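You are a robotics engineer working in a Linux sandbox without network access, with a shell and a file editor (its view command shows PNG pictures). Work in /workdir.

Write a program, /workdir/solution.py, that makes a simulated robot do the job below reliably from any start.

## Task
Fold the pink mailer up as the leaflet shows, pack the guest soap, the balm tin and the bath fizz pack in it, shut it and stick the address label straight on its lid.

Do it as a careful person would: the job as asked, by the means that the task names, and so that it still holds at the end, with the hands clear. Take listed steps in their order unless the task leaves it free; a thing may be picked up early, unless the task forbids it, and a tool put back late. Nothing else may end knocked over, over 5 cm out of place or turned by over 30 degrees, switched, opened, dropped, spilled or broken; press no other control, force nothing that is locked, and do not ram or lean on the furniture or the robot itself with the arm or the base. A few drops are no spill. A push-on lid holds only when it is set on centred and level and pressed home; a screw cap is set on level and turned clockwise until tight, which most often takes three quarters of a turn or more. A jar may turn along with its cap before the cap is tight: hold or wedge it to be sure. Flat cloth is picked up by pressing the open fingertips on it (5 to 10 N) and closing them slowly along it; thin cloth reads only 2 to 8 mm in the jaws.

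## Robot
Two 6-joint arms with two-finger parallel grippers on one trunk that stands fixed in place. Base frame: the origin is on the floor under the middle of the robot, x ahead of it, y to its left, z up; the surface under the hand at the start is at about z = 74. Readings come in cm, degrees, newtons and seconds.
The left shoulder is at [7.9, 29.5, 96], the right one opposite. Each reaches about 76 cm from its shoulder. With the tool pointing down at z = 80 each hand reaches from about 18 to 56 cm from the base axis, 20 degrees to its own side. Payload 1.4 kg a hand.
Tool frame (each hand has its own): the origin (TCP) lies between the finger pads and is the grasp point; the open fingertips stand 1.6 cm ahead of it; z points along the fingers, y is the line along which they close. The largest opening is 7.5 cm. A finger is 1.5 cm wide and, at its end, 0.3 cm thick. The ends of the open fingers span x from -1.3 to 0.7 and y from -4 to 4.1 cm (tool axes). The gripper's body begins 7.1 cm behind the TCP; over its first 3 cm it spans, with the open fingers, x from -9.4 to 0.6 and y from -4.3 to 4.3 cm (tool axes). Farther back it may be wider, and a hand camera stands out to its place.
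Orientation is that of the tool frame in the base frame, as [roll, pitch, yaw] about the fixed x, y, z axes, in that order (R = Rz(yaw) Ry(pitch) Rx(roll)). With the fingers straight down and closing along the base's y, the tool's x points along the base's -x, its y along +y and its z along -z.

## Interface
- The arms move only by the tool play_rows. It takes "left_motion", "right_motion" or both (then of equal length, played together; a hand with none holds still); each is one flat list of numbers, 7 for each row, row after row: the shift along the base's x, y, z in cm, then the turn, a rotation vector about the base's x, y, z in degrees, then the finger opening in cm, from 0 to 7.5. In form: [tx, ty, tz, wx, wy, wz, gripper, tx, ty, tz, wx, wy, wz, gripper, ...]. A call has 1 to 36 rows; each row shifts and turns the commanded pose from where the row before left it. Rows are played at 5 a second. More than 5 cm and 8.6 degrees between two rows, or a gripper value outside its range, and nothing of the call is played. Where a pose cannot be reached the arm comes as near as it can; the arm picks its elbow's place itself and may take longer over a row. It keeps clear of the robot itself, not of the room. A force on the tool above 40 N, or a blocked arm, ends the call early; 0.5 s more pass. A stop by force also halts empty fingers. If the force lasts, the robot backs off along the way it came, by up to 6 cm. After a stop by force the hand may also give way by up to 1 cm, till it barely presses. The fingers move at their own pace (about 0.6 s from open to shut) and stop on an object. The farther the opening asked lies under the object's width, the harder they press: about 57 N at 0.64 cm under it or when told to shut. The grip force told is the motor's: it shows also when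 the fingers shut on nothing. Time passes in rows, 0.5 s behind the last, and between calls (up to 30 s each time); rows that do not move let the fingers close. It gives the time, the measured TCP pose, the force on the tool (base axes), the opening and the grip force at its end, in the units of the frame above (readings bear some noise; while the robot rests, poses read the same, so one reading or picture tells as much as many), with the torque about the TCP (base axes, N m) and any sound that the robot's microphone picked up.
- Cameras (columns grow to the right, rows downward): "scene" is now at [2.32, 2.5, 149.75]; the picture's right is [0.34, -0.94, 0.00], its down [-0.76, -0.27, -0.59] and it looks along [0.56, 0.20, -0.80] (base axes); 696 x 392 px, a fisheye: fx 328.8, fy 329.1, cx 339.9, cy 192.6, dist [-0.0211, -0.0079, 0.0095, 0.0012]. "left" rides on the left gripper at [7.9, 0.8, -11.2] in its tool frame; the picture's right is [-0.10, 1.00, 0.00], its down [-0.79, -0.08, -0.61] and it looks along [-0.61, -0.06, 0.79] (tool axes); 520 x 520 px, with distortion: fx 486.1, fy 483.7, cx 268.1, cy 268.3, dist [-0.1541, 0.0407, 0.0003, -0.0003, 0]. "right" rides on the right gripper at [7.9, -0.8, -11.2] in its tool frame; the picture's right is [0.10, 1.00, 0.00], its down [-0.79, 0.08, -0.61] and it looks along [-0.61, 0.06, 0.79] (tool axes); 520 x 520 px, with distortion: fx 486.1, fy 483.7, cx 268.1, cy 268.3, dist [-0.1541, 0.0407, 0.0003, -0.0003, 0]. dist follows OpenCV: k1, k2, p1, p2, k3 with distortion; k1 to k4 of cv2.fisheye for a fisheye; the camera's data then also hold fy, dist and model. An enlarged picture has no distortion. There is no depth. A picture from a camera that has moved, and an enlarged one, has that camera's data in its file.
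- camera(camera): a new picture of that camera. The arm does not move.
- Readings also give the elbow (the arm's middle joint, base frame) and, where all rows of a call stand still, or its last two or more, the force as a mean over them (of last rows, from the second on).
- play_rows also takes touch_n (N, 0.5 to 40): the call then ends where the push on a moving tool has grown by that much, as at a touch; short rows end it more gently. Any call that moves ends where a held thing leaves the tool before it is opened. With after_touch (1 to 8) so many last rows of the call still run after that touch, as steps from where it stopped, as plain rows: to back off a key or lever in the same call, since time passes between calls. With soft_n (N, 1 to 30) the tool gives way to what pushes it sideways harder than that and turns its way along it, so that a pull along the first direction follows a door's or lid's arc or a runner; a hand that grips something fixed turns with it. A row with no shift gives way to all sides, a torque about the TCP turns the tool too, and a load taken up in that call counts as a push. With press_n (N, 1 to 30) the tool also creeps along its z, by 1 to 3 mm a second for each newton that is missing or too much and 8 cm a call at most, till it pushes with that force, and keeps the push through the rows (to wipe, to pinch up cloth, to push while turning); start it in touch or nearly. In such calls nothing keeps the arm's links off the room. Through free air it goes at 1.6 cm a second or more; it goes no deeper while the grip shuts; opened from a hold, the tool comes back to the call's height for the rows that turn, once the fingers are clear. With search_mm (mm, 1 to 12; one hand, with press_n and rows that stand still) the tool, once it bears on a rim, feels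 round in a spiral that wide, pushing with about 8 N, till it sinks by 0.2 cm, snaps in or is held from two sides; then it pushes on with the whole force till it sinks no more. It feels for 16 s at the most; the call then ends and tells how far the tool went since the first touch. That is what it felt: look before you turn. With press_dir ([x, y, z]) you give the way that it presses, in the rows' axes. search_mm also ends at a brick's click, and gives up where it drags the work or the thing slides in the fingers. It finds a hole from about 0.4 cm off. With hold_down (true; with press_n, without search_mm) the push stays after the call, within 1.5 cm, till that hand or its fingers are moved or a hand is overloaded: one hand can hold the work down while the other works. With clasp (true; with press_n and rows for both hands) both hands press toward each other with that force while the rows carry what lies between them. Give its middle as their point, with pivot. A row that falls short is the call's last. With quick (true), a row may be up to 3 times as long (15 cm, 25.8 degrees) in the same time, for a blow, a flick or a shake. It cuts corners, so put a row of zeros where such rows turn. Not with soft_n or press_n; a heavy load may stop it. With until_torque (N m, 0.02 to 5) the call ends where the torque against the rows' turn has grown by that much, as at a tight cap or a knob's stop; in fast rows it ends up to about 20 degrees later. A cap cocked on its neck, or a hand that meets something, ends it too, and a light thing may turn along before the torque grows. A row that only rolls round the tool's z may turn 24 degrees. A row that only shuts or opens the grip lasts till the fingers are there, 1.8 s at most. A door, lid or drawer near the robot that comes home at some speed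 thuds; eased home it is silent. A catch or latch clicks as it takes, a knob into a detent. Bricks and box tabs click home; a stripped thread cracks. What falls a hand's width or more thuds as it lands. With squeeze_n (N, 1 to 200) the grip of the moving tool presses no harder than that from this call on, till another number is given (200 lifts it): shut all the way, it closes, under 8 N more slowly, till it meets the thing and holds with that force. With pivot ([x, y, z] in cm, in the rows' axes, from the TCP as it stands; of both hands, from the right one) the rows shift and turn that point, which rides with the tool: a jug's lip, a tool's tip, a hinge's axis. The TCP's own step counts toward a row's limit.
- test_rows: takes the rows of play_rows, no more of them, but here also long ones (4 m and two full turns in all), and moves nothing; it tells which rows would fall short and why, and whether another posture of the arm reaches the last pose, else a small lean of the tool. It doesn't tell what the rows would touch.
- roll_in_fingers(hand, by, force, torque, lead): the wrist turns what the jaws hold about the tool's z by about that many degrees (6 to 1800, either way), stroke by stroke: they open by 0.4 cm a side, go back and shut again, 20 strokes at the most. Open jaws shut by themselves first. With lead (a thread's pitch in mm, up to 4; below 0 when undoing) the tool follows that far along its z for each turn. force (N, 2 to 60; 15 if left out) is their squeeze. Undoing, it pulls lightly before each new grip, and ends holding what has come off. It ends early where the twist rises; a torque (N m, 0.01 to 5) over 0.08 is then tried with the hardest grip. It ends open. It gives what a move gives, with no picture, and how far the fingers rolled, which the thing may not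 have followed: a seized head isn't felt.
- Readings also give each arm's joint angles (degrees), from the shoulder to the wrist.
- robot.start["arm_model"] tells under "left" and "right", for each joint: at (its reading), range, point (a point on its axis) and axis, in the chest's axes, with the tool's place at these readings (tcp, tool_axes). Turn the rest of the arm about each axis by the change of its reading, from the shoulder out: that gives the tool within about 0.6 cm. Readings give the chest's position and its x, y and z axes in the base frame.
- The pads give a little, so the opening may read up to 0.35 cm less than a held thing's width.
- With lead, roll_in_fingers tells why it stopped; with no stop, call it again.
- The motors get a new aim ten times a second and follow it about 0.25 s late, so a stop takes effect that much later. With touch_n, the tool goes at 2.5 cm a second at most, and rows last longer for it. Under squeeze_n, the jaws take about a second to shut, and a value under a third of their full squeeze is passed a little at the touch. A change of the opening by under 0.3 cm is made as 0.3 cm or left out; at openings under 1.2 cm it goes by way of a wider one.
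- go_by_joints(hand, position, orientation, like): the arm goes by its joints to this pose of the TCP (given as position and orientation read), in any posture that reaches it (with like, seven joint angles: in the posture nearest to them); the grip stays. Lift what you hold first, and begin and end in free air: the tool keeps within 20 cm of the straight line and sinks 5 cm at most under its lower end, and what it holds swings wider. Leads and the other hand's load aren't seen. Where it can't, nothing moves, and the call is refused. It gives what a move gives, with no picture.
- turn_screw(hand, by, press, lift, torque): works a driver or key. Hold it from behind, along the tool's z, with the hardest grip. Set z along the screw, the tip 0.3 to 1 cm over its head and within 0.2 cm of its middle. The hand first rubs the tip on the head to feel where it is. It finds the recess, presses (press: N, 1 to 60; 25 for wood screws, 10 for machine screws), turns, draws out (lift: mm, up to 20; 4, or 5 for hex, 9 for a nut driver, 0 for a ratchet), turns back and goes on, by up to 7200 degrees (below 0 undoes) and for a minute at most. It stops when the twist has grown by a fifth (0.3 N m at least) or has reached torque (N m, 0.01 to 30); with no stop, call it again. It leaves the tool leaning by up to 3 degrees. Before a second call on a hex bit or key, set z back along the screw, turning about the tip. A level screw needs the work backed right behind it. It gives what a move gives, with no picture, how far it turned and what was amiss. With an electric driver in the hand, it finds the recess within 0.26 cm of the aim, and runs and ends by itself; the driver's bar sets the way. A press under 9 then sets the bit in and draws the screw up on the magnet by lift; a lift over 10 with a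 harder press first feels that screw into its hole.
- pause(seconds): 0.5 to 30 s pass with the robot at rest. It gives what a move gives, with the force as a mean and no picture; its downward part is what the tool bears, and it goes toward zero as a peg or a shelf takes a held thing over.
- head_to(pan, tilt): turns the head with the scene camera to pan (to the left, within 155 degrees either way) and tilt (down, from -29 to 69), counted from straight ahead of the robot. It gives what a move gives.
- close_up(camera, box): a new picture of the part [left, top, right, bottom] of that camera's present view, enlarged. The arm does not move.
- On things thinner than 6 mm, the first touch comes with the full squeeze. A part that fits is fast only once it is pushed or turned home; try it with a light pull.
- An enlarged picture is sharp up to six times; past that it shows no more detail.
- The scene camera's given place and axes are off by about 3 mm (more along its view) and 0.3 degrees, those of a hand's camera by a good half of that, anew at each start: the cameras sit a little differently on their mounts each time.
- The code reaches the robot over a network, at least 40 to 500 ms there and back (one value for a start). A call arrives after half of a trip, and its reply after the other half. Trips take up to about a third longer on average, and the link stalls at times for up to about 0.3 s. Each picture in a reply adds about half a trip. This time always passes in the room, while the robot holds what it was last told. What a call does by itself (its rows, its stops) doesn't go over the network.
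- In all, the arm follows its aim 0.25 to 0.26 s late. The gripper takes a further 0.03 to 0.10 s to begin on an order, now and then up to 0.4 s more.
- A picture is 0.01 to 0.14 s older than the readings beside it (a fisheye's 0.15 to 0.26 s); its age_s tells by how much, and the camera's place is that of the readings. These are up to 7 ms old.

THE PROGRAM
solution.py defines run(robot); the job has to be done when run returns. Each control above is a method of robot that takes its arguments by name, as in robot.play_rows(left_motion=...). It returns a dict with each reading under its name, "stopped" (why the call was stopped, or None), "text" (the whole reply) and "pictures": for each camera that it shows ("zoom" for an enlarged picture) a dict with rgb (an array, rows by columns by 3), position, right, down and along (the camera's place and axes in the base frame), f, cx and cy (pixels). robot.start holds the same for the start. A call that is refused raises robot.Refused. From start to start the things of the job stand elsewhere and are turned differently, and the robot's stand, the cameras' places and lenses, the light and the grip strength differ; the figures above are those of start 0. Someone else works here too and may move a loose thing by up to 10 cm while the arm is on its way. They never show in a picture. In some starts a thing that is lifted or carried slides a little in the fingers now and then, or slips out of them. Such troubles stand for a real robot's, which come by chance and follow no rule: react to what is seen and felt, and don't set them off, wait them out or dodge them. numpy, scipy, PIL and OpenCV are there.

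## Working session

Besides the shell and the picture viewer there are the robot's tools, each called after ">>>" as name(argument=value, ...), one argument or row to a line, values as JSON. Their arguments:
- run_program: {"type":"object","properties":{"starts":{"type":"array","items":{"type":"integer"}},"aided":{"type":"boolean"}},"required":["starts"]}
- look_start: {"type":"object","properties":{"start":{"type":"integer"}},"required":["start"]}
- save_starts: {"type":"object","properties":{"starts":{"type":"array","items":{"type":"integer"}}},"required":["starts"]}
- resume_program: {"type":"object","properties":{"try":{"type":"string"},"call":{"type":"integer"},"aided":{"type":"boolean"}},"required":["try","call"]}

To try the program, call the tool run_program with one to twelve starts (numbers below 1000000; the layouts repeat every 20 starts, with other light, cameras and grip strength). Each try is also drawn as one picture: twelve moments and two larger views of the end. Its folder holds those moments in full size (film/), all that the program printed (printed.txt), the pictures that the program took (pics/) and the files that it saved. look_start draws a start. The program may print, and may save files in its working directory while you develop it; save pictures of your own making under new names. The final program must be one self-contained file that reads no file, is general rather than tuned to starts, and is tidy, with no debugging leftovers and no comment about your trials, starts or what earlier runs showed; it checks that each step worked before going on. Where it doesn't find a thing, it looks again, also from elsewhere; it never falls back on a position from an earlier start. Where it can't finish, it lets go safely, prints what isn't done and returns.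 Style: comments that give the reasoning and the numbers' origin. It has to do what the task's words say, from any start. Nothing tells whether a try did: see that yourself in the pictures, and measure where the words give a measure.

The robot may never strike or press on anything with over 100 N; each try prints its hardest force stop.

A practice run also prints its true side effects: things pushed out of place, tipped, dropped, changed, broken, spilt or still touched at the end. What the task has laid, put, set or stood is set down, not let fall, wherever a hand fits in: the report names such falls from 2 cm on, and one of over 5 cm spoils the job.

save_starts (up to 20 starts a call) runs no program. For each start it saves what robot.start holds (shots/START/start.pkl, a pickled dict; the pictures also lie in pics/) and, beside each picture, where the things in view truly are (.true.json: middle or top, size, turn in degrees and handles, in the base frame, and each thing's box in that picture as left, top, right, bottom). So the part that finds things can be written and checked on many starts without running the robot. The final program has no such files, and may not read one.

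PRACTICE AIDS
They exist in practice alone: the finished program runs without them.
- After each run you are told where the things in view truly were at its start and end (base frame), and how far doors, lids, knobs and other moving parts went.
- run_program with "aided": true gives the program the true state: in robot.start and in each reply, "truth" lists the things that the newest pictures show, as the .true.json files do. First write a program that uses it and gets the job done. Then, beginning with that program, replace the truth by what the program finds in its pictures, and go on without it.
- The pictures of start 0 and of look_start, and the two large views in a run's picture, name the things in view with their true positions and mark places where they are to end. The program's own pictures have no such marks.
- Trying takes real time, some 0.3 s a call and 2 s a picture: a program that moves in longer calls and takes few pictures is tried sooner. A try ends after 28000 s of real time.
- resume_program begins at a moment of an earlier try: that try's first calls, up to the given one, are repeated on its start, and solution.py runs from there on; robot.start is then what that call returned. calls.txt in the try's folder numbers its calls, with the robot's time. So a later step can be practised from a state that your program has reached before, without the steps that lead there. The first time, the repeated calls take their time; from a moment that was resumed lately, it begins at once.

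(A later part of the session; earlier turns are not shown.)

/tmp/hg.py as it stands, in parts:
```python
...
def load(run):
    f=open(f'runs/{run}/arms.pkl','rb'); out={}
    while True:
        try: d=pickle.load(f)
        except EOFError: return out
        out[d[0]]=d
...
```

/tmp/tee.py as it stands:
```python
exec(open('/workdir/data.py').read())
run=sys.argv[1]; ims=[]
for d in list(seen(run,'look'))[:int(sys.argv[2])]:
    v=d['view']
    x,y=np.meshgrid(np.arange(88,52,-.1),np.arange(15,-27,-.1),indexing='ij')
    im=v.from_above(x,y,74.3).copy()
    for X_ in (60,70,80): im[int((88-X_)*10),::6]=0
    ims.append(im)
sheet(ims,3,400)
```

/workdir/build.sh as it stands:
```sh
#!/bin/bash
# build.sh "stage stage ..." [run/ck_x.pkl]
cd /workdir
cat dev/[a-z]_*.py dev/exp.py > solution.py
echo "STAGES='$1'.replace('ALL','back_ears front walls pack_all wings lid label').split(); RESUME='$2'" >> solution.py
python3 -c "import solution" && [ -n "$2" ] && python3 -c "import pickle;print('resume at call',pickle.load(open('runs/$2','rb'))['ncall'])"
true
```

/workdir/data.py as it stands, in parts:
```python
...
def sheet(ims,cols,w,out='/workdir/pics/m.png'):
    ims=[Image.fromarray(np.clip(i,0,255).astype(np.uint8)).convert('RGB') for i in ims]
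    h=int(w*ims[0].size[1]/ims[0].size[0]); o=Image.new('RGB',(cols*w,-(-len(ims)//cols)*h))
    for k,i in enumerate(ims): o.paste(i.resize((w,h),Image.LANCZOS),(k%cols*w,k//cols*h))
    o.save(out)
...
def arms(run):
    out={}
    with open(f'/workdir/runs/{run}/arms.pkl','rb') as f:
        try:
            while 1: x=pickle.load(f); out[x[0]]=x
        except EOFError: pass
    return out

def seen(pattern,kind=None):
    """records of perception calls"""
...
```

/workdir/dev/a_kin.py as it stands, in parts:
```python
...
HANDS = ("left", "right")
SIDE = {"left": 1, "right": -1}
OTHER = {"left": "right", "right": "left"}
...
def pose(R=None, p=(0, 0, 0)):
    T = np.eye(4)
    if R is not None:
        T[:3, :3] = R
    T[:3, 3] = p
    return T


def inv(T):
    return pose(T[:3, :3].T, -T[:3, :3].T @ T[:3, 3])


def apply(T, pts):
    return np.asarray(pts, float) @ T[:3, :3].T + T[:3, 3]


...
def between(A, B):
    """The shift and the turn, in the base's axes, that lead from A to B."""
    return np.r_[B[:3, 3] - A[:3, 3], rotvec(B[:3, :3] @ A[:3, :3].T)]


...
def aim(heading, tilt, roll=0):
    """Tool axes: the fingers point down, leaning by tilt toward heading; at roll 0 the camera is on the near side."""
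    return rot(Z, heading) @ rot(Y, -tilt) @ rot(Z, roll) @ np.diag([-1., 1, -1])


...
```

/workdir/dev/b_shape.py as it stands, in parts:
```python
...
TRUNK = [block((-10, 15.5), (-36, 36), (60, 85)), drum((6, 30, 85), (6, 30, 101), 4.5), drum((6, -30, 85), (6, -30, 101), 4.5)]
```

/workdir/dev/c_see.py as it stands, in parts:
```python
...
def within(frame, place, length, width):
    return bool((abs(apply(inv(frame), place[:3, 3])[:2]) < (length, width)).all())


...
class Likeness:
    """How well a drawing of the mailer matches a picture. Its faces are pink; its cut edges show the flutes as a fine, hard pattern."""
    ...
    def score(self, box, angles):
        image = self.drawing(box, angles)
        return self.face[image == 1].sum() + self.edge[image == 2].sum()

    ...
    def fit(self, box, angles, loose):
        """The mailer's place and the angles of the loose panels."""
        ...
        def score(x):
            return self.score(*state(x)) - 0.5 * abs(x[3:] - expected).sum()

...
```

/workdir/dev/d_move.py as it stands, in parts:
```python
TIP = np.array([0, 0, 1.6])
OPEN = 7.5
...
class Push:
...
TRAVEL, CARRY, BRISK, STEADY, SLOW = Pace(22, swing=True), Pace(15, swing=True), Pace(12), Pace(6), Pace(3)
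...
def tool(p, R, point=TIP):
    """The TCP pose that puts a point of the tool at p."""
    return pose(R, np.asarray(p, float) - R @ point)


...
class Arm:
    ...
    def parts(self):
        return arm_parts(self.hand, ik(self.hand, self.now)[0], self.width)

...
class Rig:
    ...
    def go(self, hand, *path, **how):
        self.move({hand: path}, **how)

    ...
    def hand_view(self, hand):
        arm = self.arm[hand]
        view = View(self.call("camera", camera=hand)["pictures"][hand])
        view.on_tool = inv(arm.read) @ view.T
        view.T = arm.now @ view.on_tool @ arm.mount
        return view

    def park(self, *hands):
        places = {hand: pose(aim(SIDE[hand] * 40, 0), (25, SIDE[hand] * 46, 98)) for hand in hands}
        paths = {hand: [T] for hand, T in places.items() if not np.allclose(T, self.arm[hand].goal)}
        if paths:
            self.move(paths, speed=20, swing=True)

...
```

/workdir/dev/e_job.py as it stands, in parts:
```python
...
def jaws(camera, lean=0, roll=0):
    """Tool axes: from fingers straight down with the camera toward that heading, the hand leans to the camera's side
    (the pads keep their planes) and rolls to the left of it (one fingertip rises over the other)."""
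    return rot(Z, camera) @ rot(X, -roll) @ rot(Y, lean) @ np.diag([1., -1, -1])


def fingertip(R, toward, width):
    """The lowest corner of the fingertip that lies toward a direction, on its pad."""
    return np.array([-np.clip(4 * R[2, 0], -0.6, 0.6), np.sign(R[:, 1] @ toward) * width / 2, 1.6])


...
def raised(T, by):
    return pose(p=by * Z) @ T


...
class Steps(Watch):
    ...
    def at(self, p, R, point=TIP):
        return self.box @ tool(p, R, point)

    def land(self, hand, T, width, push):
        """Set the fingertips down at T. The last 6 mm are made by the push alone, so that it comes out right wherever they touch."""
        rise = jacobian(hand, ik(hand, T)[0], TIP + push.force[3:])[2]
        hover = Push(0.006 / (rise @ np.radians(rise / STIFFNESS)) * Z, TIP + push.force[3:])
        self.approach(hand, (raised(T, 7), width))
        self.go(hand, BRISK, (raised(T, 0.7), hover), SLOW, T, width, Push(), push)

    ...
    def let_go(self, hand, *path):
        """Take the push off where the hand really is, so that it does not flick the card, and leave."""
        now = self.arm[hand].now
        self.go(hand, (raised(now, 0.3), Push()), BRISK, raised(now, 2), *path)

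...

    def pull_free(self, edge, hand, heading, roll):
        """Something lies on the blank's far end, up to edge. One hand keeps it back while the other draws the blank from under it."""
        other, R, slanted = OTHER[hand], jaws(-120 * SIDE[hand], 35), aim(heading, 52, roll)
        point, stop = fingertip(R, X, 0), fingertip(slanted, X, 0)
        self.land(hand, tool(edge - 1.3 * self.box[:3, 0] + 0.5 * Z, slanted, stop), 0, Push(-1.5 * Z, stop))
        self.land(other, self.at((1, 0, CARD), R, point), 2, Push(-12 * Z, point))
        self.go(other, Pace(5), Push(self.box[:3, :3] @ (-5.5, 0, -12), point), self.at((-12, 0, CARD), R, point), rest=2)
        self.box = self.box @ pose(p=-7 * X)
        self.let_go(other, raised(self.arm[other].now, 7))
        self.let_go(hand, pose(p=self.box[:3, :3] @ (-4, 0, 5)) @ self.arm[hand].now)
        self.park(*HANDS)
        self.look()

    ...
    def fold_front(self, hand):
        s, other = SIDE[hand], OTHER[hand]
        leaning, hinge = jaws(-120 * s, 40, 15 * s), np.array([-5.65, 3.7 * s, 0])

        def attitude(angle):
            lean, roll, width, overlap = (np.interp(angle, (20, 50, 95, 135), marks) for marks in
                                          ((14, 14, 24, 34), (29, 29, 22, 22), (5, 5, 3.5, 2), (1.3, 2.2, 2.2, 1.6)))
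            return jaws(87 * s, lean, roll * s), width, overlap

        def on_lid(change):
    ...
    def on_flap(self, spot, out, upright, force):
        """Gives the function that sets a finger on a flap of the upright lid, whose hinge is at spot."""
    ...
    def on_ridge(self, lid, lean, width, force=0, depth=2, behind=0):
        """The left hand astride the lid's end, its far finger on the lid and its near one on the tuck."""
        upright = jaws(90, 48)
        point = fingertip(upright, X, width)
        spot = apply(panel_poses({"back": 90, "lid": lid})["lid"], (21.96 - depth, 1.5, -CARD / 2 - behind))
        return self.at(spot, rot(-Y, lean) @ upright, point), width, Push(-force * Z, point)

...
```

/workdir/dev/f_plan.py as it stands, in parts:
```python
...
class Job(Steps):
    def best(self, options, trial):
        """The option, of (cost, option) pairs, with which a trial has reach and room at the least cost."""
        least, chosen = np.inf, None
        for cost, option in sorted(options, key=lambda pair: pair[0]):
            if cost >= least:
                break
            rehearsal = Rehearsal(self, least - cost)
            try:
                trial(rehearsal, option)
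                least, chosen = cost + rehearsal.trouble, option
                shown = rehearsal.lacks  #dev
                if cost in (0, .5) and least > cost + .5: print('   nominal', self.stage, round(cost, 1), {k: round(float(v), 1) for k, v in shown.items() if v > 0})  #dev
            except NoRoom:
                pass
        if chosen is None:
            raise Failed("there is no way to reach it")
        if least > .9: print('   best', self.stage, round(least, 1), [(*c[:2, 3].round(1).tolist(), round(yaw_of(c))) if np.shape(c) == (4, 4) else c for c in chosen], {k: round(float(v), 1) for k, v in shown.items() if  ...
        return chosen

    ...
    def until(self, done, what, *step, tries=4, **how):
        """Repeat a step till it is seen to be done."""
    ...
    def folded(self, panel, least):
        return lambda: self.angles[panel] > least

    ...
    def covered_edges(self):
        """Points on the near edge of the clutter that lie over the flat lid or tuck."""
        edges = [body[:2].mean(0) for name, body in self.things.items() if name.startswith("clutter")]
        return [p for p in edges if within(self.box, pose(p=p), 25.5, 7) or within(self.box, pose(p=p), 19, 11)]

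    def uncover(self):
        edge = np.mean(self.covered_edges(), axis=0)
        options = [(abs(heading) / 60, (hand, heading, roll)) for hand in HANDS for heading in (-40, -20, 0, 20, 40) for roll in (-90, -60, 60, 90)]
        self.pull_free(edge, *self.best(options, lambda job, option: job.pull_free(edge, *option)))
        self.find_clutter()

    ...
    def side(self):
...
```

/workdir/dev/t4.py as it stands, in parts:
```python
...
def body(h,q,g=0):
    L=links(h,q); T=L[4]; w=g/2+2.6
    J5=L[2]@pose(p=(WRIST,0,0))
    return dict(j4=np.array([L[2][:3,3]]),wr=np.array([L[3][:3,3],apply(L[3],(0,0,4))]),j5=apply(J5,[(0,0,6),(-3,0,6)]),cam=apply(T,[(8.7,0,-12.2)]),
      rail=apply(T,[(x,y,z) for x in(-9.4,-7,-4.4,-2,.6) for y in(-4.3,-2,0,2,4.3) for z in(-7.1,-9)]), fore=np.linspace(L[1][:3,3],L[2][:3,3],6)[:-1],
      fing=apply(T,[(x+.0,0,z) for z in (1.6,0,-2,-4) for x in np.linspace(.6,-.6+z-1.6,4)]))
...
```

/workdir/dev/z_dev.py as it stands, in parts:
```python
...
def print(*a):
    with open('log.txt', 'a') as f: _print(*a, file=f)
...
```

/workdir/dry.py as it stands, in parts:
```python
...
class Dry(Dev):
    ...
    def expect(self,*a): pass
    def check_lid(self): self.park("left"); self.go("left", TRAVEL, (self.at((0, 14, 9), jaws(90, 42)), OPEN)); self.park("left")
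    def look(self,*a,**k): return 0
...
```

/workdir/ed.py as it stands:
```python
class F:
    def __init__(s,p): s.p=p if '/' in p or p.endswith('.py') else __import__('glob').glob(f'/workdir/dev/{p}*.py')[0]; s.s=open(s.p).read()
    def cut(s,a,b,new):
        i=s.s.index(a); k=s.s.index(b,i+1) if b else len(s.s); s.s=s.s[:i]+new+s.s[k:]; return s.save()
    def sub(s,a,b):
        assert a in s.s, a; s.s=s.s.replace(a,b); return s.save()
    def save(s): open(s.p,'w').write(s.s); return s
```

```bash
cd /workdir && ./P 113_start8 336 380 | cut -c1-210; sed -i "s/v=d\['view'\]/v=d.view/" /tmp/tee.py; sed -n '/def seen/,$p' data.py
```

```text
336 @ 382 box[-0.8 -0.2 0.1] -1/0
337 r[ 7.6 -3.8 23.8] e[-0.1 0. 0.1] f[-0.4 -0.4 0.4] w3.9/0 box[-0.8 -0.2 0.1] -1/0
   SEE 338 [ 0.2 -0.1  1. ] left wing:84>110
338 @ 385 box[-0.8 -0.2 0.1] -1/0
339 r[ 3. -3.9 16.7] e[-0.3 -0.1 -0.3] f[ 5.3 2.5 -3.8] w3.0/1 box[ 0.6 -0.3 0.1] 0/0 Lid=7 tuck flap=72
340 r[ 3. -3.9 16.5] e[-0.3 -0.1 0.1] f[ 6.4 3. -5.4] w3.0/2 box[ 0.6 -0.3 0.1] 0/0 tuck flap=74
341 r[ 3.6 -3.9 16.4] e[ 0.2 -0.1 1. ] f[ 3.3 1.2 -5.5] w3.0/2 box[ 0.6 -0.3 0.1] 0/0 Lid=4 tuck flap=80
342 r[ 3.6 -3.9 16.2] e[ 0.2 -0.1 0.8] f[ 3.4 1.2 -6.2] w3.1/3 box[ 0.6 -0.3 0.2] 0/0 tuck flap=82
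343 r[ 3.4 -4. 15.6] e[-0. -0.2 0.2] f[ 4.5 1.5 -6.5] w3.1/3 box[ 0.6 -0.3 0.1] 0/0 tuck flap=95
344 r[ 3.2 -4. 14.9] e[-0.2 -0.2 -0.5] f[ 4.1 1.1 -5.8] w3.0/3 box[ 0.6 -0.3 0.1] 0/0 Lid=6 tuck flap=109
   SEE 345 [ 0.3 -0.1  0.8] left wing:84>110 tuck:110>115
345 @ 392 box[-0.9 -0.2 0.1] -1/0 tuck
346 l[ 6.5 1. 16.8] e[ 1. -0.5 2.4] f[-0.5 -0.3 -4.8] w3.0/2 box[-0.9 -0.3 0.5] -1/4 Lid=-6 tuck flap=73
347 r[ -5. -13. 11.9] e[-0.3 -0.2 0.4] f[ 2.5 1.2 -1.9] w3.0/0 box[-0.9 -0.3 0.4] -1/2 tuck
348 r[-26.7 -46.6 22.7] e[-0.1 -0.1 0.3] f[ 0.3 0.5 -0.8] w3.0/0 box[-0.9 -0.3 0.4] -1/2 B=88 tuck
   SEE 349 [ 0.8 -0.1  0.3] left wing:84>110 lid:-7>3 tuck:72>28
349 @ 396 box[-1.5 -0.2 0.4] -0/2 tuck
350 l[-3.1 2.2 7.6] e[-0.3 0.7 -0.9] f[ 3.8 -3.9 -4.5] w3.5/0 box[-1.5 -0.2 0.1] -0/0 B=91 tuck
351 l[-3.5 2.2 6.7] e[-0.5 0.7 -1.2] f[-2.1 1.5 1.2] w4.6/0 box[-3.2 0. 0.1] 2/0 tuck
352 l[-4.4 2.8 3.7] e[-1.1 1.3 -1.9] f[-0.8 -0.2 -8.7] w4.6/0 box[-4.1 -0.2 1.3] -2/11 F=87 Lw=70 tuck
353 l[-6.7 2.5 15.8] e[0.1 0.1 0.1] f[-0.1 -0.6 -1. ] w4.6/0 box[-4.9 0.2 0.1] 3/0 F=89 tuck flap=68
354 l[-25.2 45.5 22.6] e[-0.2 0. 0.2] f[ 0.2 -0.5 -0.6] w4.6/0 box[-4.9 0.2 0.1] 3/0 tuck
   SEE 355 [ 9.7  0.6 -0.7]
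355 @ 403 box[-10.4 -0.3 0.1] 1/0 tuck
356 l[ 0.1 14. 9.2] e[ 0.1 -0. 0.2] f[-0.5 0.4 0.6] w7.5/0 box[-10.4 -0.3 0.1] 1/0 tuck
358 l[-29.1 45.5 22.5] e[-0.1 -0.1 0.1] f[0. 0.1 0.5] w7.5/0 box[-10.4 -0.3 0.1] 1/0 tuck
359 l[-0.5 2.4 11.8] e[ 0.1 0.9 -0.1] f[ 0.9 -2.2 -1.6] w4.8/0 box[-9. -4.2 0.2] -17/0 Lw=112 tuck
   SEE 361 [ 9.4 -1.6 -0.7] lid:0>81 tuck:68>89
361 @ 409 box[-10. -1.4 0.1] 1/0 tuck
362 l[-5.9 6.6 17.4] e[0.1 0.1 0. ] f[-0.5 -0.1 -0.3] w7.5/0 box[-10. -1.4 0.1] 1/0 Lw=84 tuck
363 l[-44.5 39.9 22.5] e[-0.1 0. 0.1] f[ 0.2 -0.3 0.3] w7.5/0 box[-10. -1.4 0.1] 1/0 tuck
   SEE 364 [ 9.5 -1.6  1.3]
364 @ 413 box[-10.1 -1. 0.1] -1/0 tuck
   SEE 365 [ 9.5 -1.4  0.3]
365 @ 414 box[-10.1 -1.3 0.1] 0/0 tuck
   confirm 366 label None
   SEE 368 [ 9.5 -1.4  1.3]
368 @ 417 box[-10.1 -1.2 0.1] -1/0 tuck
   SEE 369 [ 9.5 -1.5  1.3]
369 @ 418 box[-10.1 -1.1 0.1] -1/0 tuck
   confirm 370 label None
   SEE 372 [ 9.4 -1.6  1.3]
372 @ 421 box[-10.1 -1. 0.1] -1/0 tuck
   SEE 373 [ 9.4 -1.6  1.3]
373 @ 422 box[-10.1 -1. 0.1] -1/0 tuck
   confirm 374 label None
   SEE 376 [ 9.4 -1.6  1.3]
376 @ 425 box[-10.1 -1. 0.1] -1/0 tuck
   SEE 377 [ 9.4 -1.6  1.3]
377 @ 426 box[-10.1 -1. 0.1] -1/0 tuck
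   confirm 378 label None
379 @fail 428 box[-10.1 -1. 0.1] -1/0 tuck
def seen(pattern,kind=None):
    """records of perception calls"""
    for f in sorted(glob.glob(f'/workdir/runs/{pattern}/seen.pkl')):
        with open(f,'rb') as h:
            while 1:
                try: d=pickle.load(h)
                except EOFError: break
                if kind and d['kind']!=kind: continue
                v=View.__new__(View); v.__dict__.update(d['view']); v.rgb=cv2.imdecode(d['jpg'],1)[...,::-1].astype(np.float32)
                d['view']=v; d['run']=f.split('/')[-2]
                m=d['truth'].get('pink mailer')
                if m: d['tbox']=level(*m['centre'][:2],d['table'],m['yaw']+90); d['tang']=dict.fromkeys(PANELS,0.)|{pname(k):x['now'] for k,x in d['truth'].items() if 'now' in x}
                yield __import__('types').SimpleNamespace(**d)
```

```bash
cd /workdir && ./P 113_start5 344 366 | cut -c1-210; ./P 113_start6 40 60 | cut -c1-200; ./P 113_start2 42 62 | cut -c1-200
```

```text
344 @ 392 box[-0.7 -0.1 0.1] 0/0
345 r[ 7.9 -3.8 23.4] e[-0.1 0. -0.3] f[ 0.4 -0. 0.5] w4.0/0 box[-0.7 -0.1 0.1] 0/0
346 @ 394 box[-0.6 -0.1 0.1] 0/0
347 r[ 3.6 -3.5 16.8] e[ 0.1 0.3 -0.2] f[-2.5 -2.7 -2.3] w3.0/1 box[ 1. -0.1 0.1] 0/0 Lid=4 tuck flap=75
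348 r[ 3.7 -3.7 16.6] e[0.2 0.1 0.2] f[-1. -1.6 -3.9] w3.0/2 box[ 1. -0.1 0.1] 0/0 tuck
349 r[ 3.9 -3.6 16.2] e[0.3 0.2 0.8] f[-0.2 -1. -4.9] w3.0/3 box[ 1. -0.1 0.1] 0/0 tuck flap=85
350 r[ 3.9 -3.6 15.8] e[0.2 0.2 0.5] f[-0.6 -1.5 -5. ] w3.0/2 box[ 1. -0.1 0.2] 0/0 tuck flap=92
351 r[ 3.8 -3.6 15.3] e[ 0.1 0.2 -0.1] f[-1.3 -2. -4.3] w3.0/2 box[ 1. -0.1 0.2] 0/0 Lid=3 tuck flap=104
   SEE 352 [ 0.1  0.1 -0.2] tuck:104>115
352 @ 401 box[-0.7 -0. 0.2] 0/0 tuck
353 l[ 5.4 1.5 14.2] e[-0.1 0. -0.2] f[ 0.8 -0.9 -3.2] w2.9/0 box[-0.7 -0.1 0.1] 0/0 tuck flap=136
354 r[ -2.5 -11.3 16.3] e[0.5 0.2 1.1] f[-6.6 -4.3 1.8] w3.0/0 box[-0.6 -0.1 0.1] 2/0 tuck flap=130
355 r[-23.9 -47.4 22.6] e[0.1 0.1 0.2] f[-0.4 -0.4 -0.6] w3.0/0 box[-0.6 -0.1 0.1] 2/0 tuck
356 @ 405 box[-0.7 -0.1 0.1] 1/0 tuck
357 l[-3. 1.8 7.9] e[-0.2 0.3 -0.6] f[ 1.7 -1.4 -2.5] w3.3/3 box[-0.9 0.1 0.1] 1/0 Lw=88 Lid=71 Rw=88 tuck flap=122
358 l[-2.6 1.7 7.9] e[ 0.4 0.2 -0. ] f[ 0.1 -0.9 -3.9] w4.6/1 box[-0.8 0.1 0.1] 1/0 tuck flap=102
359 l[-3.5 2. 4.9] e[-0.2 0.5 -0.7] f[ 0.2 -1.2 -12.5] w4.6/2 box[-0.8 0.1 0.1] 1/0 Lid=91 tuck flap=88
360 l[-5.5 1.5 17.1] e[ 0.4 -0.1 0.4] f[ 0.3 -0.9 -1.6] w4.6/0 box[-0.8 0.1 0.1] 1/0 tuck
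361 l[-24.2 44.9 22.6] e[0.3 0.1 0.2] f[-0.6 -0.1 -0.6] w4.6/0 box[-0.8 0.1 0.1] 1/0 tuck
362 @ 411 box[-0.6 -0.1 0.1] -1/0 tuck
363 l[ 0.2 13.8 9. ] e[ 0.2 -0.2 0. ] f[ 0. 0.2 -0.3] w7.3/0 box[-0.6 -0.1 0.1] -1/0 tuck
365 l[-22.9 45.2 22.6] e[0.3 0.1 0.2] f[-0.5 -0.1 -0.9] w7.3/0 box[-0.6 -0.1 0.1] -1/0 tuck
366 @ 416 box[-0.6 0.1 0.1] -0/0 tuck
41 l[14.1 8. 7.6] e[-0.2 0.4 0.1] f[ 0.1 -1.1 -2.5] w2.0/0
42 @ 051 box[-0.9 0.4 0.1] 0/0
43 l[14.7 7.6 0.7] e[ 0.4 -0.5 0.4] f[-0.4 0. -9.7] w2.0/0 box[-0.9 0.4 0.2] 0/0
44 r[ 0.9 -13.5 7.2] e[-0.4 0.2 -0.3] f[ 0. -0.9 2.5] w2.0/0
45 r[ 1.1 -13.7 0.3] e[0.2 0.3 0. ] f[-1.1 -0.8 -3.4] w2.0/0
46 l[17.5 -1.4 0.6] e[0. 1.1 0.3] f[ 0.5 -5.2 -11.2] w2.0/0 r[ -4.6 -16.3 0.2] e[-0.2 -0.1 -0. ] f[-3.6 -1.2 -4.5] w2.0/1 box[ 0. -2.5 0.2] -17/0
47 l[16.6 4.5 8. ] e[ 0.6 -0.2 0.2] f[-0.9 0.1 0.1] w2.0/0 r[ 0.1 -14.5 7.9] e[0.8 0.4 0.5] f[-0.9 -0.8 0.7] w2.0/0 box[-0.6 -0.8 0.2] -0/0
48 l[ 9.8 37.6 22.5] e[ 0. -0. 0.] f[ 0. -0. -0.2] w2.0/0 r[-15.9 -50.8 22.7] e[ 0.2 -0.1 0.3] f[-0.5 0. -1.3] w2.0/0
49 @ 061 box[-0.9 -0. 0.2] 1/0
50 l[1.7 9.4 7.5] e[-0.1 0.3 0.1] f[-0. -0.9 -2.3] w2.0/0
   SEE 51 [ 1.   0.4 -4.3]
51 @ 064 box[-2. -0.1 0.2] 5/0
52 l[ 0.2 9.3 13.8] e[ 0.2 -0.1 0.2] f[-0.1 -0.1 -1.4] w4.0/0
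53 l[ 4.9 39. 22.4] e[-0.1 -0. -0.1] f[0.2 0. 0.9] w4.0/0
54 @ 068 box[-0.9 0. 0.2] 1/0
55 l[1.8 9.1 7.5] e[0.1 0. 0.1] f[-0.1 -0.2 -0.8] w1.9/0
   SEE 56 [ 1.1  0.4 -3.3]
56 @ 071 box[-2.1 -0.1 0.2] 4/0
57 l[ 0.4 8.9 13.7] e[ 0.2 -0.2 0.2] f[-0.2 -0. -1.1] w3.9/0
58 l[ 5.5 39. 22.4] e[-0. 0. -0.1] f[ 0.2 -0.1 0.4] w3.9/0
59 @ 075 box[-0.9 0. 0.2] 1/0
60 l[1.7 9.4 7.5] e[-0.1 0.3 0.1] f[-0. -0.8 -1.8] w2.0/0
43 l[22.6 -0.1 7.8] e[-0.4 -0.5 0.1] f[0.8 0.3 0.2] w0.0/45
44 @ 054 box[-0.2 -0.1 0.2] -0/0
45 l[22.2 -0.4 0.4] e[-0.4 -0.4 -0.1] f[-0.9 1.4 0.1] w0.0/44 box[-0.1 -0.1 0.2] -0/0
46 r[0.8 0.3 7.2] e[-0.5 -0.1 -0.4] f[ 0.3 -0.2 0.8] w2.0/0
47 r[ 0.9 -0. -0. ] e[-0.1 -0. -0.3] f[ -0.4 -0.4 -10.6] w2.0/0 box[-0.2 -0.1 0.1] -0/0
48 r[-12.4 -0.7 -0.1] e[-0.4 -0.7 -0.4] f[ -4.2 3. -17. ] w2.0/0 box[-3.2 -0.8 0.2] 2/0
49 r[-4.8 -0.3 7.6] e[0.3 0. 0.4] f[ 0.6 1.2 -2.9] w2.0/0 box[ 3.8 -0.8 0.2] 2/0
50 l[25.5 0.1 5.1] e[-0.2 0.1 -0.5] f[-1.4 1. 1.3] w0.0/44 box[ 4. -0.9 0.2] 3/0
51 l[-10.8 52.4 22.6] e[-0.1 -0. 0.2] f[ 0. -0.1 0.3] w0.0/45 r[-15.9 -39.4 22.5] e[ 0.2 -0. 0.1] f[-0.5 -0.1 -2.4] w2.0/0
52 @ 065 box[-0.2 -0.1 0.2] 0/0
54 l[22.3 -2.5 7.9] e[-0.3 -0.4 0.4] f[-1.2 1.8 1. ] w0.0/44
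55 @ 069 box[-0.1 -0.1 0.2] 0/0
56 l[22.2 -2.3 0.3] e[-0.5 -0.3 -0.2] f[-1.4 2. 0.4] w0.0/45
57 r[1.1 0.4 7.4] e[-0.1 -0.1 -0.2] f[ 0.8 0.6 -1.1] w2.0/0
58 r[ 1. -0.1 0. ] e[-0. -0.1 -0.2] f[ -0.4 -0.2 -10.7] w2.0/0 box[-0.2 -0. 0.1] 0/0
59 r[-12.2 -0.7 -0. ] e[-0.2 -0.7 -0.3] f[ -3.6 4. -19.6] w1.9/0 box[-2.7 -0.7 0.2] 1/0
60 r[-4.5 -0.2 7.6] e[0.5 0.1 0.3] f[ 0.4 1.2 -3. ] w2.0/0 box[ 4.3 -0.8 0.2] 1/0
61 l[25. -2.3 4.9] e[-0.2 0. -0.5] f[-1.1 1.1 0.9] w0.0/45 box[ 4.5 -0.8 0.2] 2/0
62 l[-5.8 53.8 22.7] e[-0.1 -0. 0.3] f[-0.1 -0.2 0.2] w0.0/44 r[-14.5 -37.7 22.5] e[ 0.2 -0. 0.1] f[-0.7 -0.4 -0.3] w2.0/0
```

```bash
cd /workdir && cat > /tmp/lk.py <<'E'
exec(open('/workdir/data.py').read())
ims=[]
for a in sys.argv[3:]:
    run,ns=a.split(':'); ns=[int(n) for n in ns.split(',')]
    ims+=[d.view.rgb for d in seen(run) if d.n in ns]
sheet(ims,int(sys.argv[1]),int(sys.argv[2]))
E
python3 /tmp/lk.py 3 520 113_start8:345,349,355 113_start5:352,356 113_start6:51
```

```text
(no output)
```

View /workdir/pics/m.png

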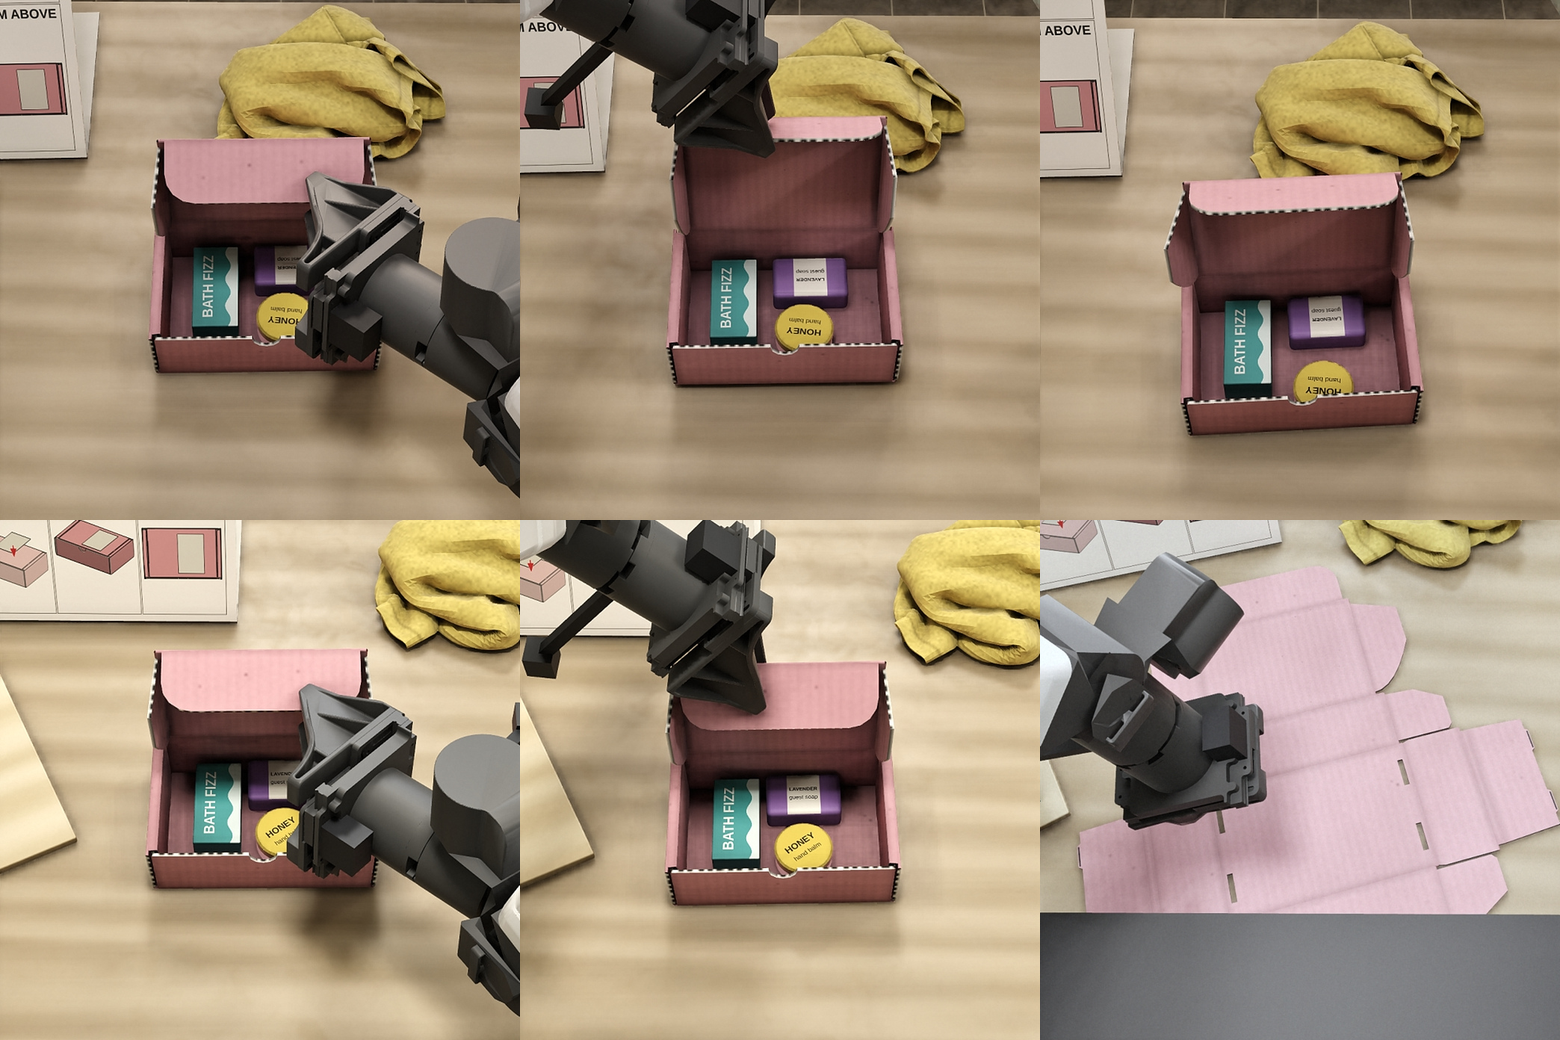

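```bash
cd /workdir && python3 /tmp/tee.py 113_start2 9; python3 - <<'E'
import pickle
for r,n in (('113_start8',346),('113_start5',353)):
  with open(f'/workdir/runs/{r}/arms.pkl','rb') as f:
    while (x:=pickle.load(f))[0]<n: pass
    print(x[3]['angles']['lid'])
E
```

```text
10.0
7.0
```

View /workdir/pics/m.png

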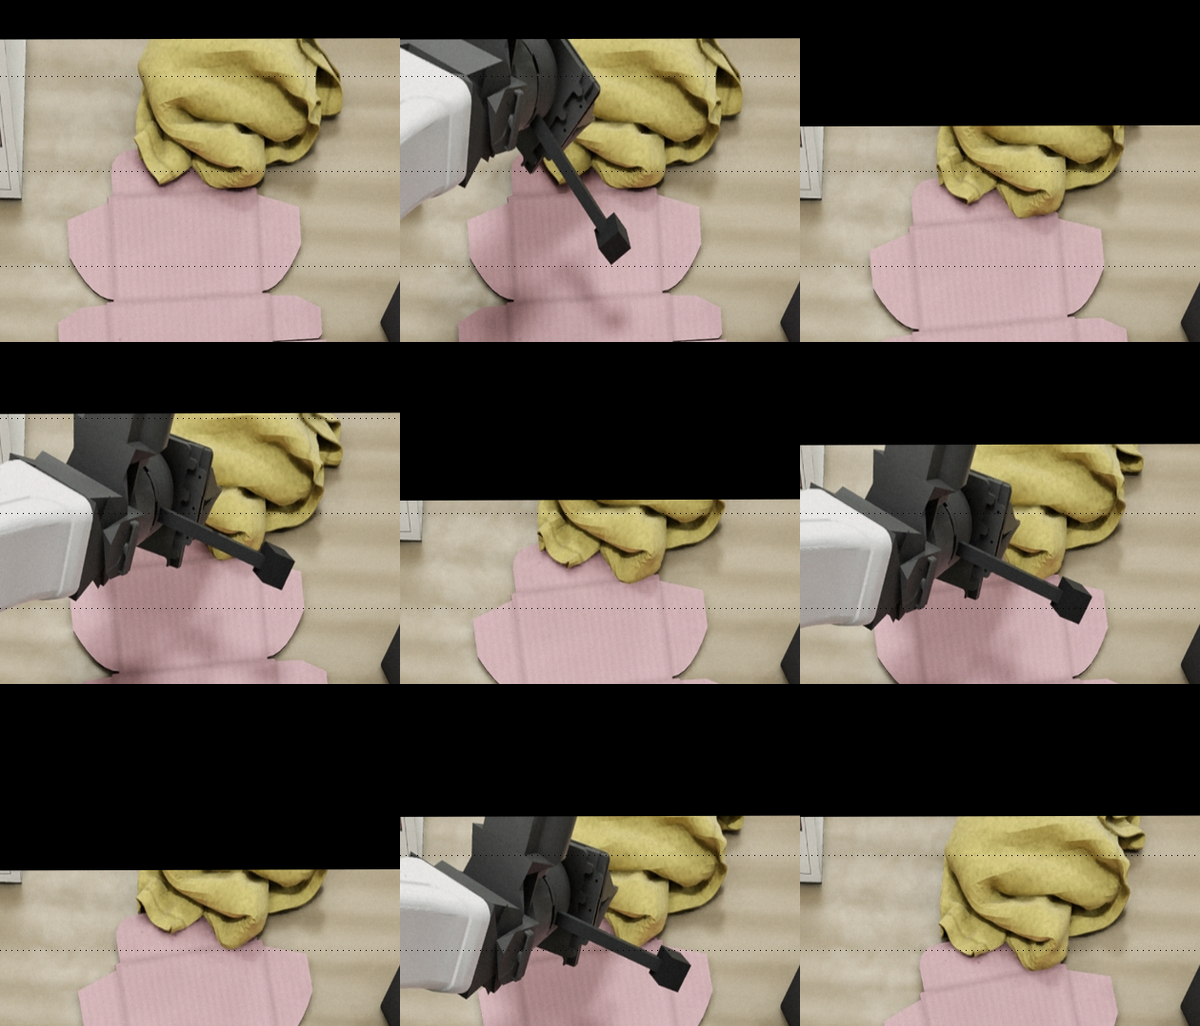

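```bash
cd /workdir && cat > /tmp/e.py <<'E'
from ed import F
e=F('e_')
e.cut('''        other, R, slanted = OTHER[hand]''','''        self.let_go(other, raised(self.arm[other].now, 7))''','''        s, other, R, slanted = SIDE[hand], OTHER[hand], jaws(-120 * SIDE[hand], 35), aim(heading, 52, roll)
        point, stop = fingertip(R, X, 0), fingertip(slanted, X, 0)
        self.land(hand, tool(edge - self.box[:3, 0] + 0.5 * Z, slanted, stop), 0, Push(-1.5 * Z, stop))
        self.land(other, self.at((12.7, -10.4 * s, 0), R, point), 0, Push(-6 * Z, point))
        self.go(other, SLOW, Push(self.box[:3, :3] @ (-3.5, 0, -6), point), self.at((2.5, -10.4 * s, 0), R, point), rest=2)
        self.box = self.box @ pose(p=-7 * X)
''')
e.cut('''        self.angles["tuck"] = 115''','''        back = pose(p=self.box[:3, :3] @ (-4, -2, 0.8))''','''        self.angles["tuck"] = 107
        self.look("lid")
        self.expect(self.angles["lid"] < 25 and apply(right.now, TIP + right.push[3:])[2] < self.table + 16.2, "the tuck has not bent")
        astride = partial(self.on_ridge, self.angles["lid"], 0)
        self.go("left", TRAVEL, astride(4.9, 0, -4, 2), STEADY, astride(4.9, 0, 0.9, 2),
                SLOW, astride(4.4, 0, 1.2, 1), astride(3.8, 1, 2, 0.4), self.on_ridge(2, 0, 2.9, 1.5))
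        self.expect((left.now - left.goal)[2, 3] < 1.2, "the fingers are not astride the lid's end")
''')
e.sub('''        step, right = self.on_flap((21.96, -3.8, 0), Z, jaws(-90, 48), (1.3, 0, -4)), self.arm["right"]''','''        step, (left, right) = self.on_flap((21.96, -3.8, 0), Z, jaws(-90, 48), (1.3, 0, -4)), self.arm.values()''')
e.sub('''        self.angles["tuck"] = 127
        self.look("lid", "tuck")''','''        self.angles["tuck"] = 127
        self.look("lid")''')
e.sub('''        self.park("left")
        self.look("lid")
        self.go("left", TRAVEL, (self.at((0, 14, 9)''','''        self.park("left")
        self.look("lid", "tuck")
        self.go("left", TRAVEL, (self.at((0, 14, 9)''')
w=F('d_watch')
w.sub("return [part for arm in self.arm.values() for part in arm.parts]","return [part for arm in self.arm.values() for part in arm.parts] + TRUNK[:1]")
w.sub('''        expected = self.box
''','''        expected, guesses = self.box, LID_STATES if "tuck" in loose else [{}]
''')
w.sub('''            before, (self.box, angles) = self.box, likeness.fit(self.box, self.angles, loose)
''','''            fits = [likeness.fit(self.box, self.angles | guess, loose) for guess in guesses]
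            before, (self.box, angles) = self.box, max(fits, key=lambda fit: likeness.score(*fit))
''')
w.sub('''

class Watch(Rig):''','''

LID_STATES = [{"lid": lid, "tuck": tuck} for lid, tuck in ((0, 0), (0, 68), (50, 75), (90, 89))]


class Watch(Rig):''')
f=F('f_')
f.cut('    def covered_edges','        options = [(abs(heading) / 60, (hand, heading, roll))','''    def clutter_within(self, length, width):
        """Points on the near edge of the clutter that lie so near the mailer's middle."""
        edges = [body[:2].mean(0) for name, body in self.things.items() if name.startswith("clutter")]
        return [p for p in edges if within(self.box, pose(p=p), length, width)]

    def uncover(self):
        edges = self.clutter_within(30, 13)
        edge = edges[len(edges) // 2]
''')
f.sub("not self.covered_edges()","not self.clutter_within(25.5, 7) + self.clutter_within(19, 11)").sub('"pull the mailer free", self.uncover)','"pull the mailer free", self.uncover, tries=2)')
E
PYTHONPATH=. python3 /tmp/e.py; DBG=1 python3 dry.py "survey back_ears" 2; cat > /tmp/relook.py <<'E'
exec(open('/workdir/data.py').read())
import time
for a in sys.argv[1:]:
  run,ns=a.split(':'); ns=[int(n) for n in ns.split(',')]
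  for d in seen(run,'look'):
    if d.n in ns:
        t=time.time(); L=Likeness(d.view,d.wood,d.hiding+TRUNK[:1]); lid=d.stage in('lid','label','wings')
        fits=[L.fit(d.box,d.angles|g,('lid','tuck')*lid) for g in (LID_STATES if lid else [{}])]
        print(run,d.n,round(d.tang['lid']),round(d.tang['tuck']),[(int(L.score(*f)),between(d.tbox,f[0])[[0,1,5]].round(1).tolist(),round(f[1]['lid']),round(f[1]['tuck'])) for f in fits],round(time.time()-t,1))
E
python3 /tmp/relook.py 113_start6:49,51,56 113_start8:336,355,364 113_start5:344,362
```

```text
   nominal back_ears 0.0 {'feeder:pull_free': 2.1, 'clutter:pull_free': 12.4, 'hands:pull_free': 2.8}
   nominal back_ears 0.0 {'feeder:pull_free': 2.1, 'clutter:pull_free': 12.4, 'hands:pull_free': 1.0}
   best back_ears 14.8 ['right', 20, -90] {'feeder:pull_free': 2.1, 'clutter:pull_free': 12.4}
2 survey t=3 
   back_ears t=157 card=0.8[3, 4]@8 stuff=0.6[0, 11]@3
113_start6 49 0 0 [(41624, [0.8, 0.2, -0.7], 0, 0)] 0.1
113_start6 51 0 0 [(33389, [0.7, 0.2, -0.7], 0, 0)] 0.1
113_start6 56 0 0 [(33011, [0.7, 0.3, -0.7], 0, 0)] 0.1
113_start8 336 -2 0 [(21071, [0.8, 0.1, 1.0], 2, 0), (21217, [0.9, 0.2, 0.2], 0, 6), (14159, [15.9, 0.5, 1.5], 104, 6), (13893, [13.1, 0.3, 4.0], 35, 89)] 1.9
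113_start8 355 -1 68 [(17318, [0.8, 0.2, -0.8], 11, 5), (18099, [0.9, 0.2, -0.5], 0, 66), (12532, [10.2, 0.7, -2.0], 101, 13), (12532, [10.2, 0.7, -2.0], 101, 13)] 1.9
113_start8 364 0 68 [(17127, [0.9, 0.0, 0.0], 12, 6), (17769, [0.8, 0.2, -0.0], 0, 69), (12440, [10.1, -1.3, 1.0], 101, 22), (12440, [10.1, -1.3, 1.0], 101, 22)] 2.0
113_start5 344 -3 0 [(20742, [0.7, 0.1, 0.0], 2, 3), (20624, [0.7, -0.1, 0.0], 0, 9), (13969, [15.6, 0.3, 0.0], 105, 19), (13969, [15.6, 0.3, 0.0], 105, 19)] 1.9
113_start5 362 91 88 [(15225, [0.6, -0.0, 0.0], 68, 106), (15276, [0.6, -0.0, 0.0], 122, 68), (15266, [0.6, 0.1, 0.0], 115, 74), (15266, [0.6, 0.1, 0.0], 90, 82)] 1.9
```

```bash
cd /workdir && cat > /tmp/e.py <<'E'
from ed import F
e=F('e_')
e.sub('''        self.let_go("left", raised(self.arm["left"].now, 12))
        self.check_lid()
''','''        self.let_go("left", raised(self.arm["left"].now, 12))
        self.park("left")
''')
e.cut('    def check_lid','    def swivel','''    def is_shut(self):
        """From above, a lid that is ajar looks much like a shut one, so the left camera looks from the side. A loose tuck creeps out within 3 s."""
        if self.angles["lid"] > 45:
            self.look("lid", "tuck")
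        if self.angles["lid"] > 45:
            self.angles.update(lid=90, tuck=89)
            self.go("left", TRAVEL, (self.at((0, 14, 9), jaws(90, 42)), OPEN), rest=3)
            likeness = Likeness(self.hand_view("left"), self.wood["left"], self.arm["left"].parts[:4])
            self.angles["lid"] = max(range(90, 0, -3), key=lambda lid: likeness.score(self.box, self.angles | {"lid": lid}))
            print('   lid', self.angles["lid"])  #dev
            self.park("left")
        return self.angles["lid"] > 83

''')
e.sub("jaws(-120 * SIDE[hand], 35), aim(heading","jaws(-105 * SIDE[hand], 42), aim(heading")
f=F('f_')
f.sub('self.until(self.folded("lid", 83), "shut the lid"','self.until(self.is_shut, "shut the lid"')
f.sub('''    def check_lid(self):
        self.park("left")

''','')
f.sub('''        options = [(abs(heading) / 60, (hand, heading, roll)) for hand in HANDS for heading''','''        hand = "left" if apply(inv(self.box), edge)[1] < 0 else "right"
        options = [(abs(heading) / 60, (hand, heading, roll)) for heading''')
E
PYTHONPATH=. python3 /tmp/e.py; sed -i 's/    def check_lid(self): .*/    def is_shut(self): return self.angles["lid"]>83/' dry.py; DBG=1 python3 dry.py "ALL" 2 | head -5;  ./Q 113_start3 "held thing left" 4 12 | cut -c1-200; ./Q 113_start13 "tin is not" 5 12| cut -c1-200
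```

```text
   best back_ears 21.1 ['left', -40, -90] {'feeder:pull_free': 5.3, 'clutter:pull_free': 12.4, 'reach:pull_free': 0.8, 'hands:pull_free': 2.0}
   best pack_all 1.2 [180, -6, 0] {}
   best wings 1.8 [(46.0, -3.0, 10), None] {}
2 survey t=3 
   back_ears t=165 hands=0.5[6, 4]@6 cmd hands=-0.4[6, 5]@6 card=0.7[3, 4]@8 stuff=-4.9[9, 3]@6
--- 113_start3 272   B=89 F=89
   confirm 268 soap [ 0.2  0.4 -0.2  4. ]
269 l[-1.2 27.7 4.2] e[-0.1 -0.1 0. ] f[-0. 0.4 -0.3] w7.5/0
270 l[-1.2 27.8 1.4] e[-0.2 -0. -0.2] f[ 0. 0.8 -1.2] w7.5/0
271 l[-1.2 27.8 1.3] e[-0.2 -0. -0.3] f[-0.3 0.6 -0.7] w6.2/8
272 l[-0.6 27.6 5.8] e[ 0.4 -0.2 0.3] f[-0.4 0.8 -1.2] w6.2/0
   !! 273 ['stopped in row 1 (left hand): the held thing left the tool; the commanded pose is now the measured one']
273 l[-0.6 27.4 6.3] e[-2.8 29.6 -1.9] f[ -46.3 -107.7 170.9] w3.0/0
276 l[-0.5 27.5 12.4] e[ 0.2 -0. 0.2] f[-0.2 -0.3 0.8] w0.0/45
277 l[-18.1 44.9 22.5] e[ 0. -0.2 0.1] f[-0.7 1. 1.6] w0.0/45
278 r[-14.5 -46.8 22.5] e[ 0. -0.1 0.1] f[ 0.1 0.2 -1. ] w3.9/0
279 @ 323
281 l[-0.6 26.7 4.9] e[-0.4 -0.2 -0.3] f[ 0.3 1.5 -1.8] w7.5/0
   confirm 282 soap [ 0.3  0.2 -0.2 -2.5]
283 l[-0.2 26.8 4. ] e[-0.3 -0.3 -0.3] f[ 1.1 2.5 -4.4] w7.5/0
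284 l[-0.1 26.8 1.4] e[-0.2 -0.3 -0.2] f[ 0.8 2.3 -4.1] w7.5/0
--- 113_start13 304   B=89 F=89
299 l[1.2 3.6 9.5] e[ 0.1 -0.1 0.3] f[-0. 0. 0.2] w4.3/0 soap[ 2.6 -2.1 1.4]/0 fizz[1.1 3.8 1.5]/0
300 l[-19.3 45. 22.6] e[-0.3 -0.1 0.2] f[ 0.7 -0.1 1. ] w4.3/0 soap[ 2.6 -2.1 1.4]/0 fizz[1.1 3.8 1.5]/0
301 @ 346 soap[ 2.6 -2.1 1.4]/0 fizz[1.1 3.8 1.5]/0
304 l[ 1.8 29.5 4.9] e[-0.3 0.1 -0.3] f[-0.5 -0.3 2.1] w7.5/0 soap[ 2.6 -2.1 1.4]/0 fizz[1.1 3.8 1.5]/0
   confirm 305 tin None
306 l[ 2. 29.6 11.3] e[0.2 0.1 0.4] f[ 0.5 -0.2 -1.1] w7.5/0 soap[ 2.6 -2.1 1.4]/0 fizz[1.1 3.8 1.5]/0
307 l[-18.4 45.3 23.1] e[0.1 0. 0.7] f[-0.3 0. -4.4] w7.5/0 soap[ 2.6 -2.1 1.4]/0 fizz[1.1 3.8 1.5]/0
308 @ 353 soap[ 2.6 -2.1 1.4]/0 fizz[1.1 3.8 1.5]/0
312 l[-4.4 29.3 4.9] e[-0.5 -0. -0.2] f[ 0.2 -0. 0.7] w7.5/0 soap[ 2.6 -2.1 1.4]/0 fizz[1.1 3.8 1.5]/0
   confirm 313 tin [ 0.2  0.1 -0.1  0. ]
314 l[-4.2 29.5 4.1] e[-0.5 -0.1 -0.2] f[ 0.3 -0. 0.6] w7.5/0
315 l[-4.1 29.5 1.4] e[-0.4 -0.1 -0.2] f[0.3 0.1 0.2] w7.5/0
316 l[-4. 29.5 1.4] e[-0.3 -0.1 -0.1] f[-0.2 0.1 1.1] w4.6/14
```

```bash
cd /workdir && cat > /tmp/e.py <<'E'
from ed import F
e=F('e_')
e.sub("def pull_free(self, edge, hand, heading, roll):","def pull_free(self, edge, hand, slanted, R):")
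e.sub("s, other, R, slanted = SIDE[hand], OTHER[hand], jaws(-105 * SIDE[hand], 42), aim(heading, 52, roll)","s, other = SIDE[hand], OTHER[hand]")
f=F('f_')
f.cut("        options = [(abs(heading) / 60, (hand, heading, roll))","        self.pull_free(","""        options = [(abs(heading) / 60, (hand, aim(heading, 52, roll), jaws(-camera * SIDE[hand], lean)))
                   for heading in range(-40, 41, 20) for roll in (-90, -60, 60, 90) for camera in (120, 135, 150) for lean in (35, 48)]
""")
f.sub("if np.shape(c) == (4, 4) else c for","if np.shape(c) == (4, 4) else c[:, 2].round(1).tolist() if np.shape(c) == (3, 3) else c for")
E
PYTHONPATH=. python3 /tmp/e.py;  DBG=1 python3 dry.py "survey back_ears" 2 | tail -3
```

```text
   best back_ears 17.3 ['left', [0.6, -0.5, -0.6], [0.6, 0.4, -0.7]] {'feeder:pull_free': 2.1, 'clutter:pull_free': 12.4, 'reach:pull_free': 0.8, 'hands:pull_free': 1.4}
2 survey t=3 
   back_ears t=163 hands=0.2[6, 4]@6 cmd hands=0.1[6, 2]@5 table=1.0[9]@5 card=0.7[3, 4]@8 stuff=0.5[0, 11]@3
```

```bash
cd /workdir && cat > /tmp/e.py <<'E'
from ed import F
e=F('e_')
e.sub("(12.7, -10.4 * s, 0)","(7, -15.8 * s, 0)").sub("(2.5, -10.4 * s, 0)","(-3.5, -15.8 * s, 0)")
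f=F('f_')
f.sub("for camera in (120, 135, 150) for lean in (35, 48)]","for camera in (120, 135, 150) for lean in (20, 35)]")
E
PYTHONPATH=. python3 /tmp/e.py;  DBG=1 python3 dry.py "survey back_ears" 2 | tail -3;  ./build.sh "prepare x_v ALL"; python3 dry.py ALL 8 | tail -3
```

```text
   best back_ears 15.3 ['left', [0.7, -0.3, -0.6], [0.5, 0.3, -0.8]] {'feeder:pull_free': 2.1, 'clutter:pull_free': 12.4, 'reach:pull_free': 0.5}
2 survey t=3 
   back_ears t=160 hands=2.1[9, 6]@6 card=0.7[2, 4]@8 stuff=-0.4[6, 3]@5
   wings t=582 cmd trunk=2.1[9]@202 card=-1.5[5, 10]@223 joint=8.9[3]@237
   lid t=640 cmd trunk=3.7[12]@250 card=-0.5[2, 3]@245 joint=6.7[3]@247
   label t=690 cmd hands=0.5[3, 0]@263 card=0.2[3, 3]@263 stuff=0.9[0, 0]@257
```

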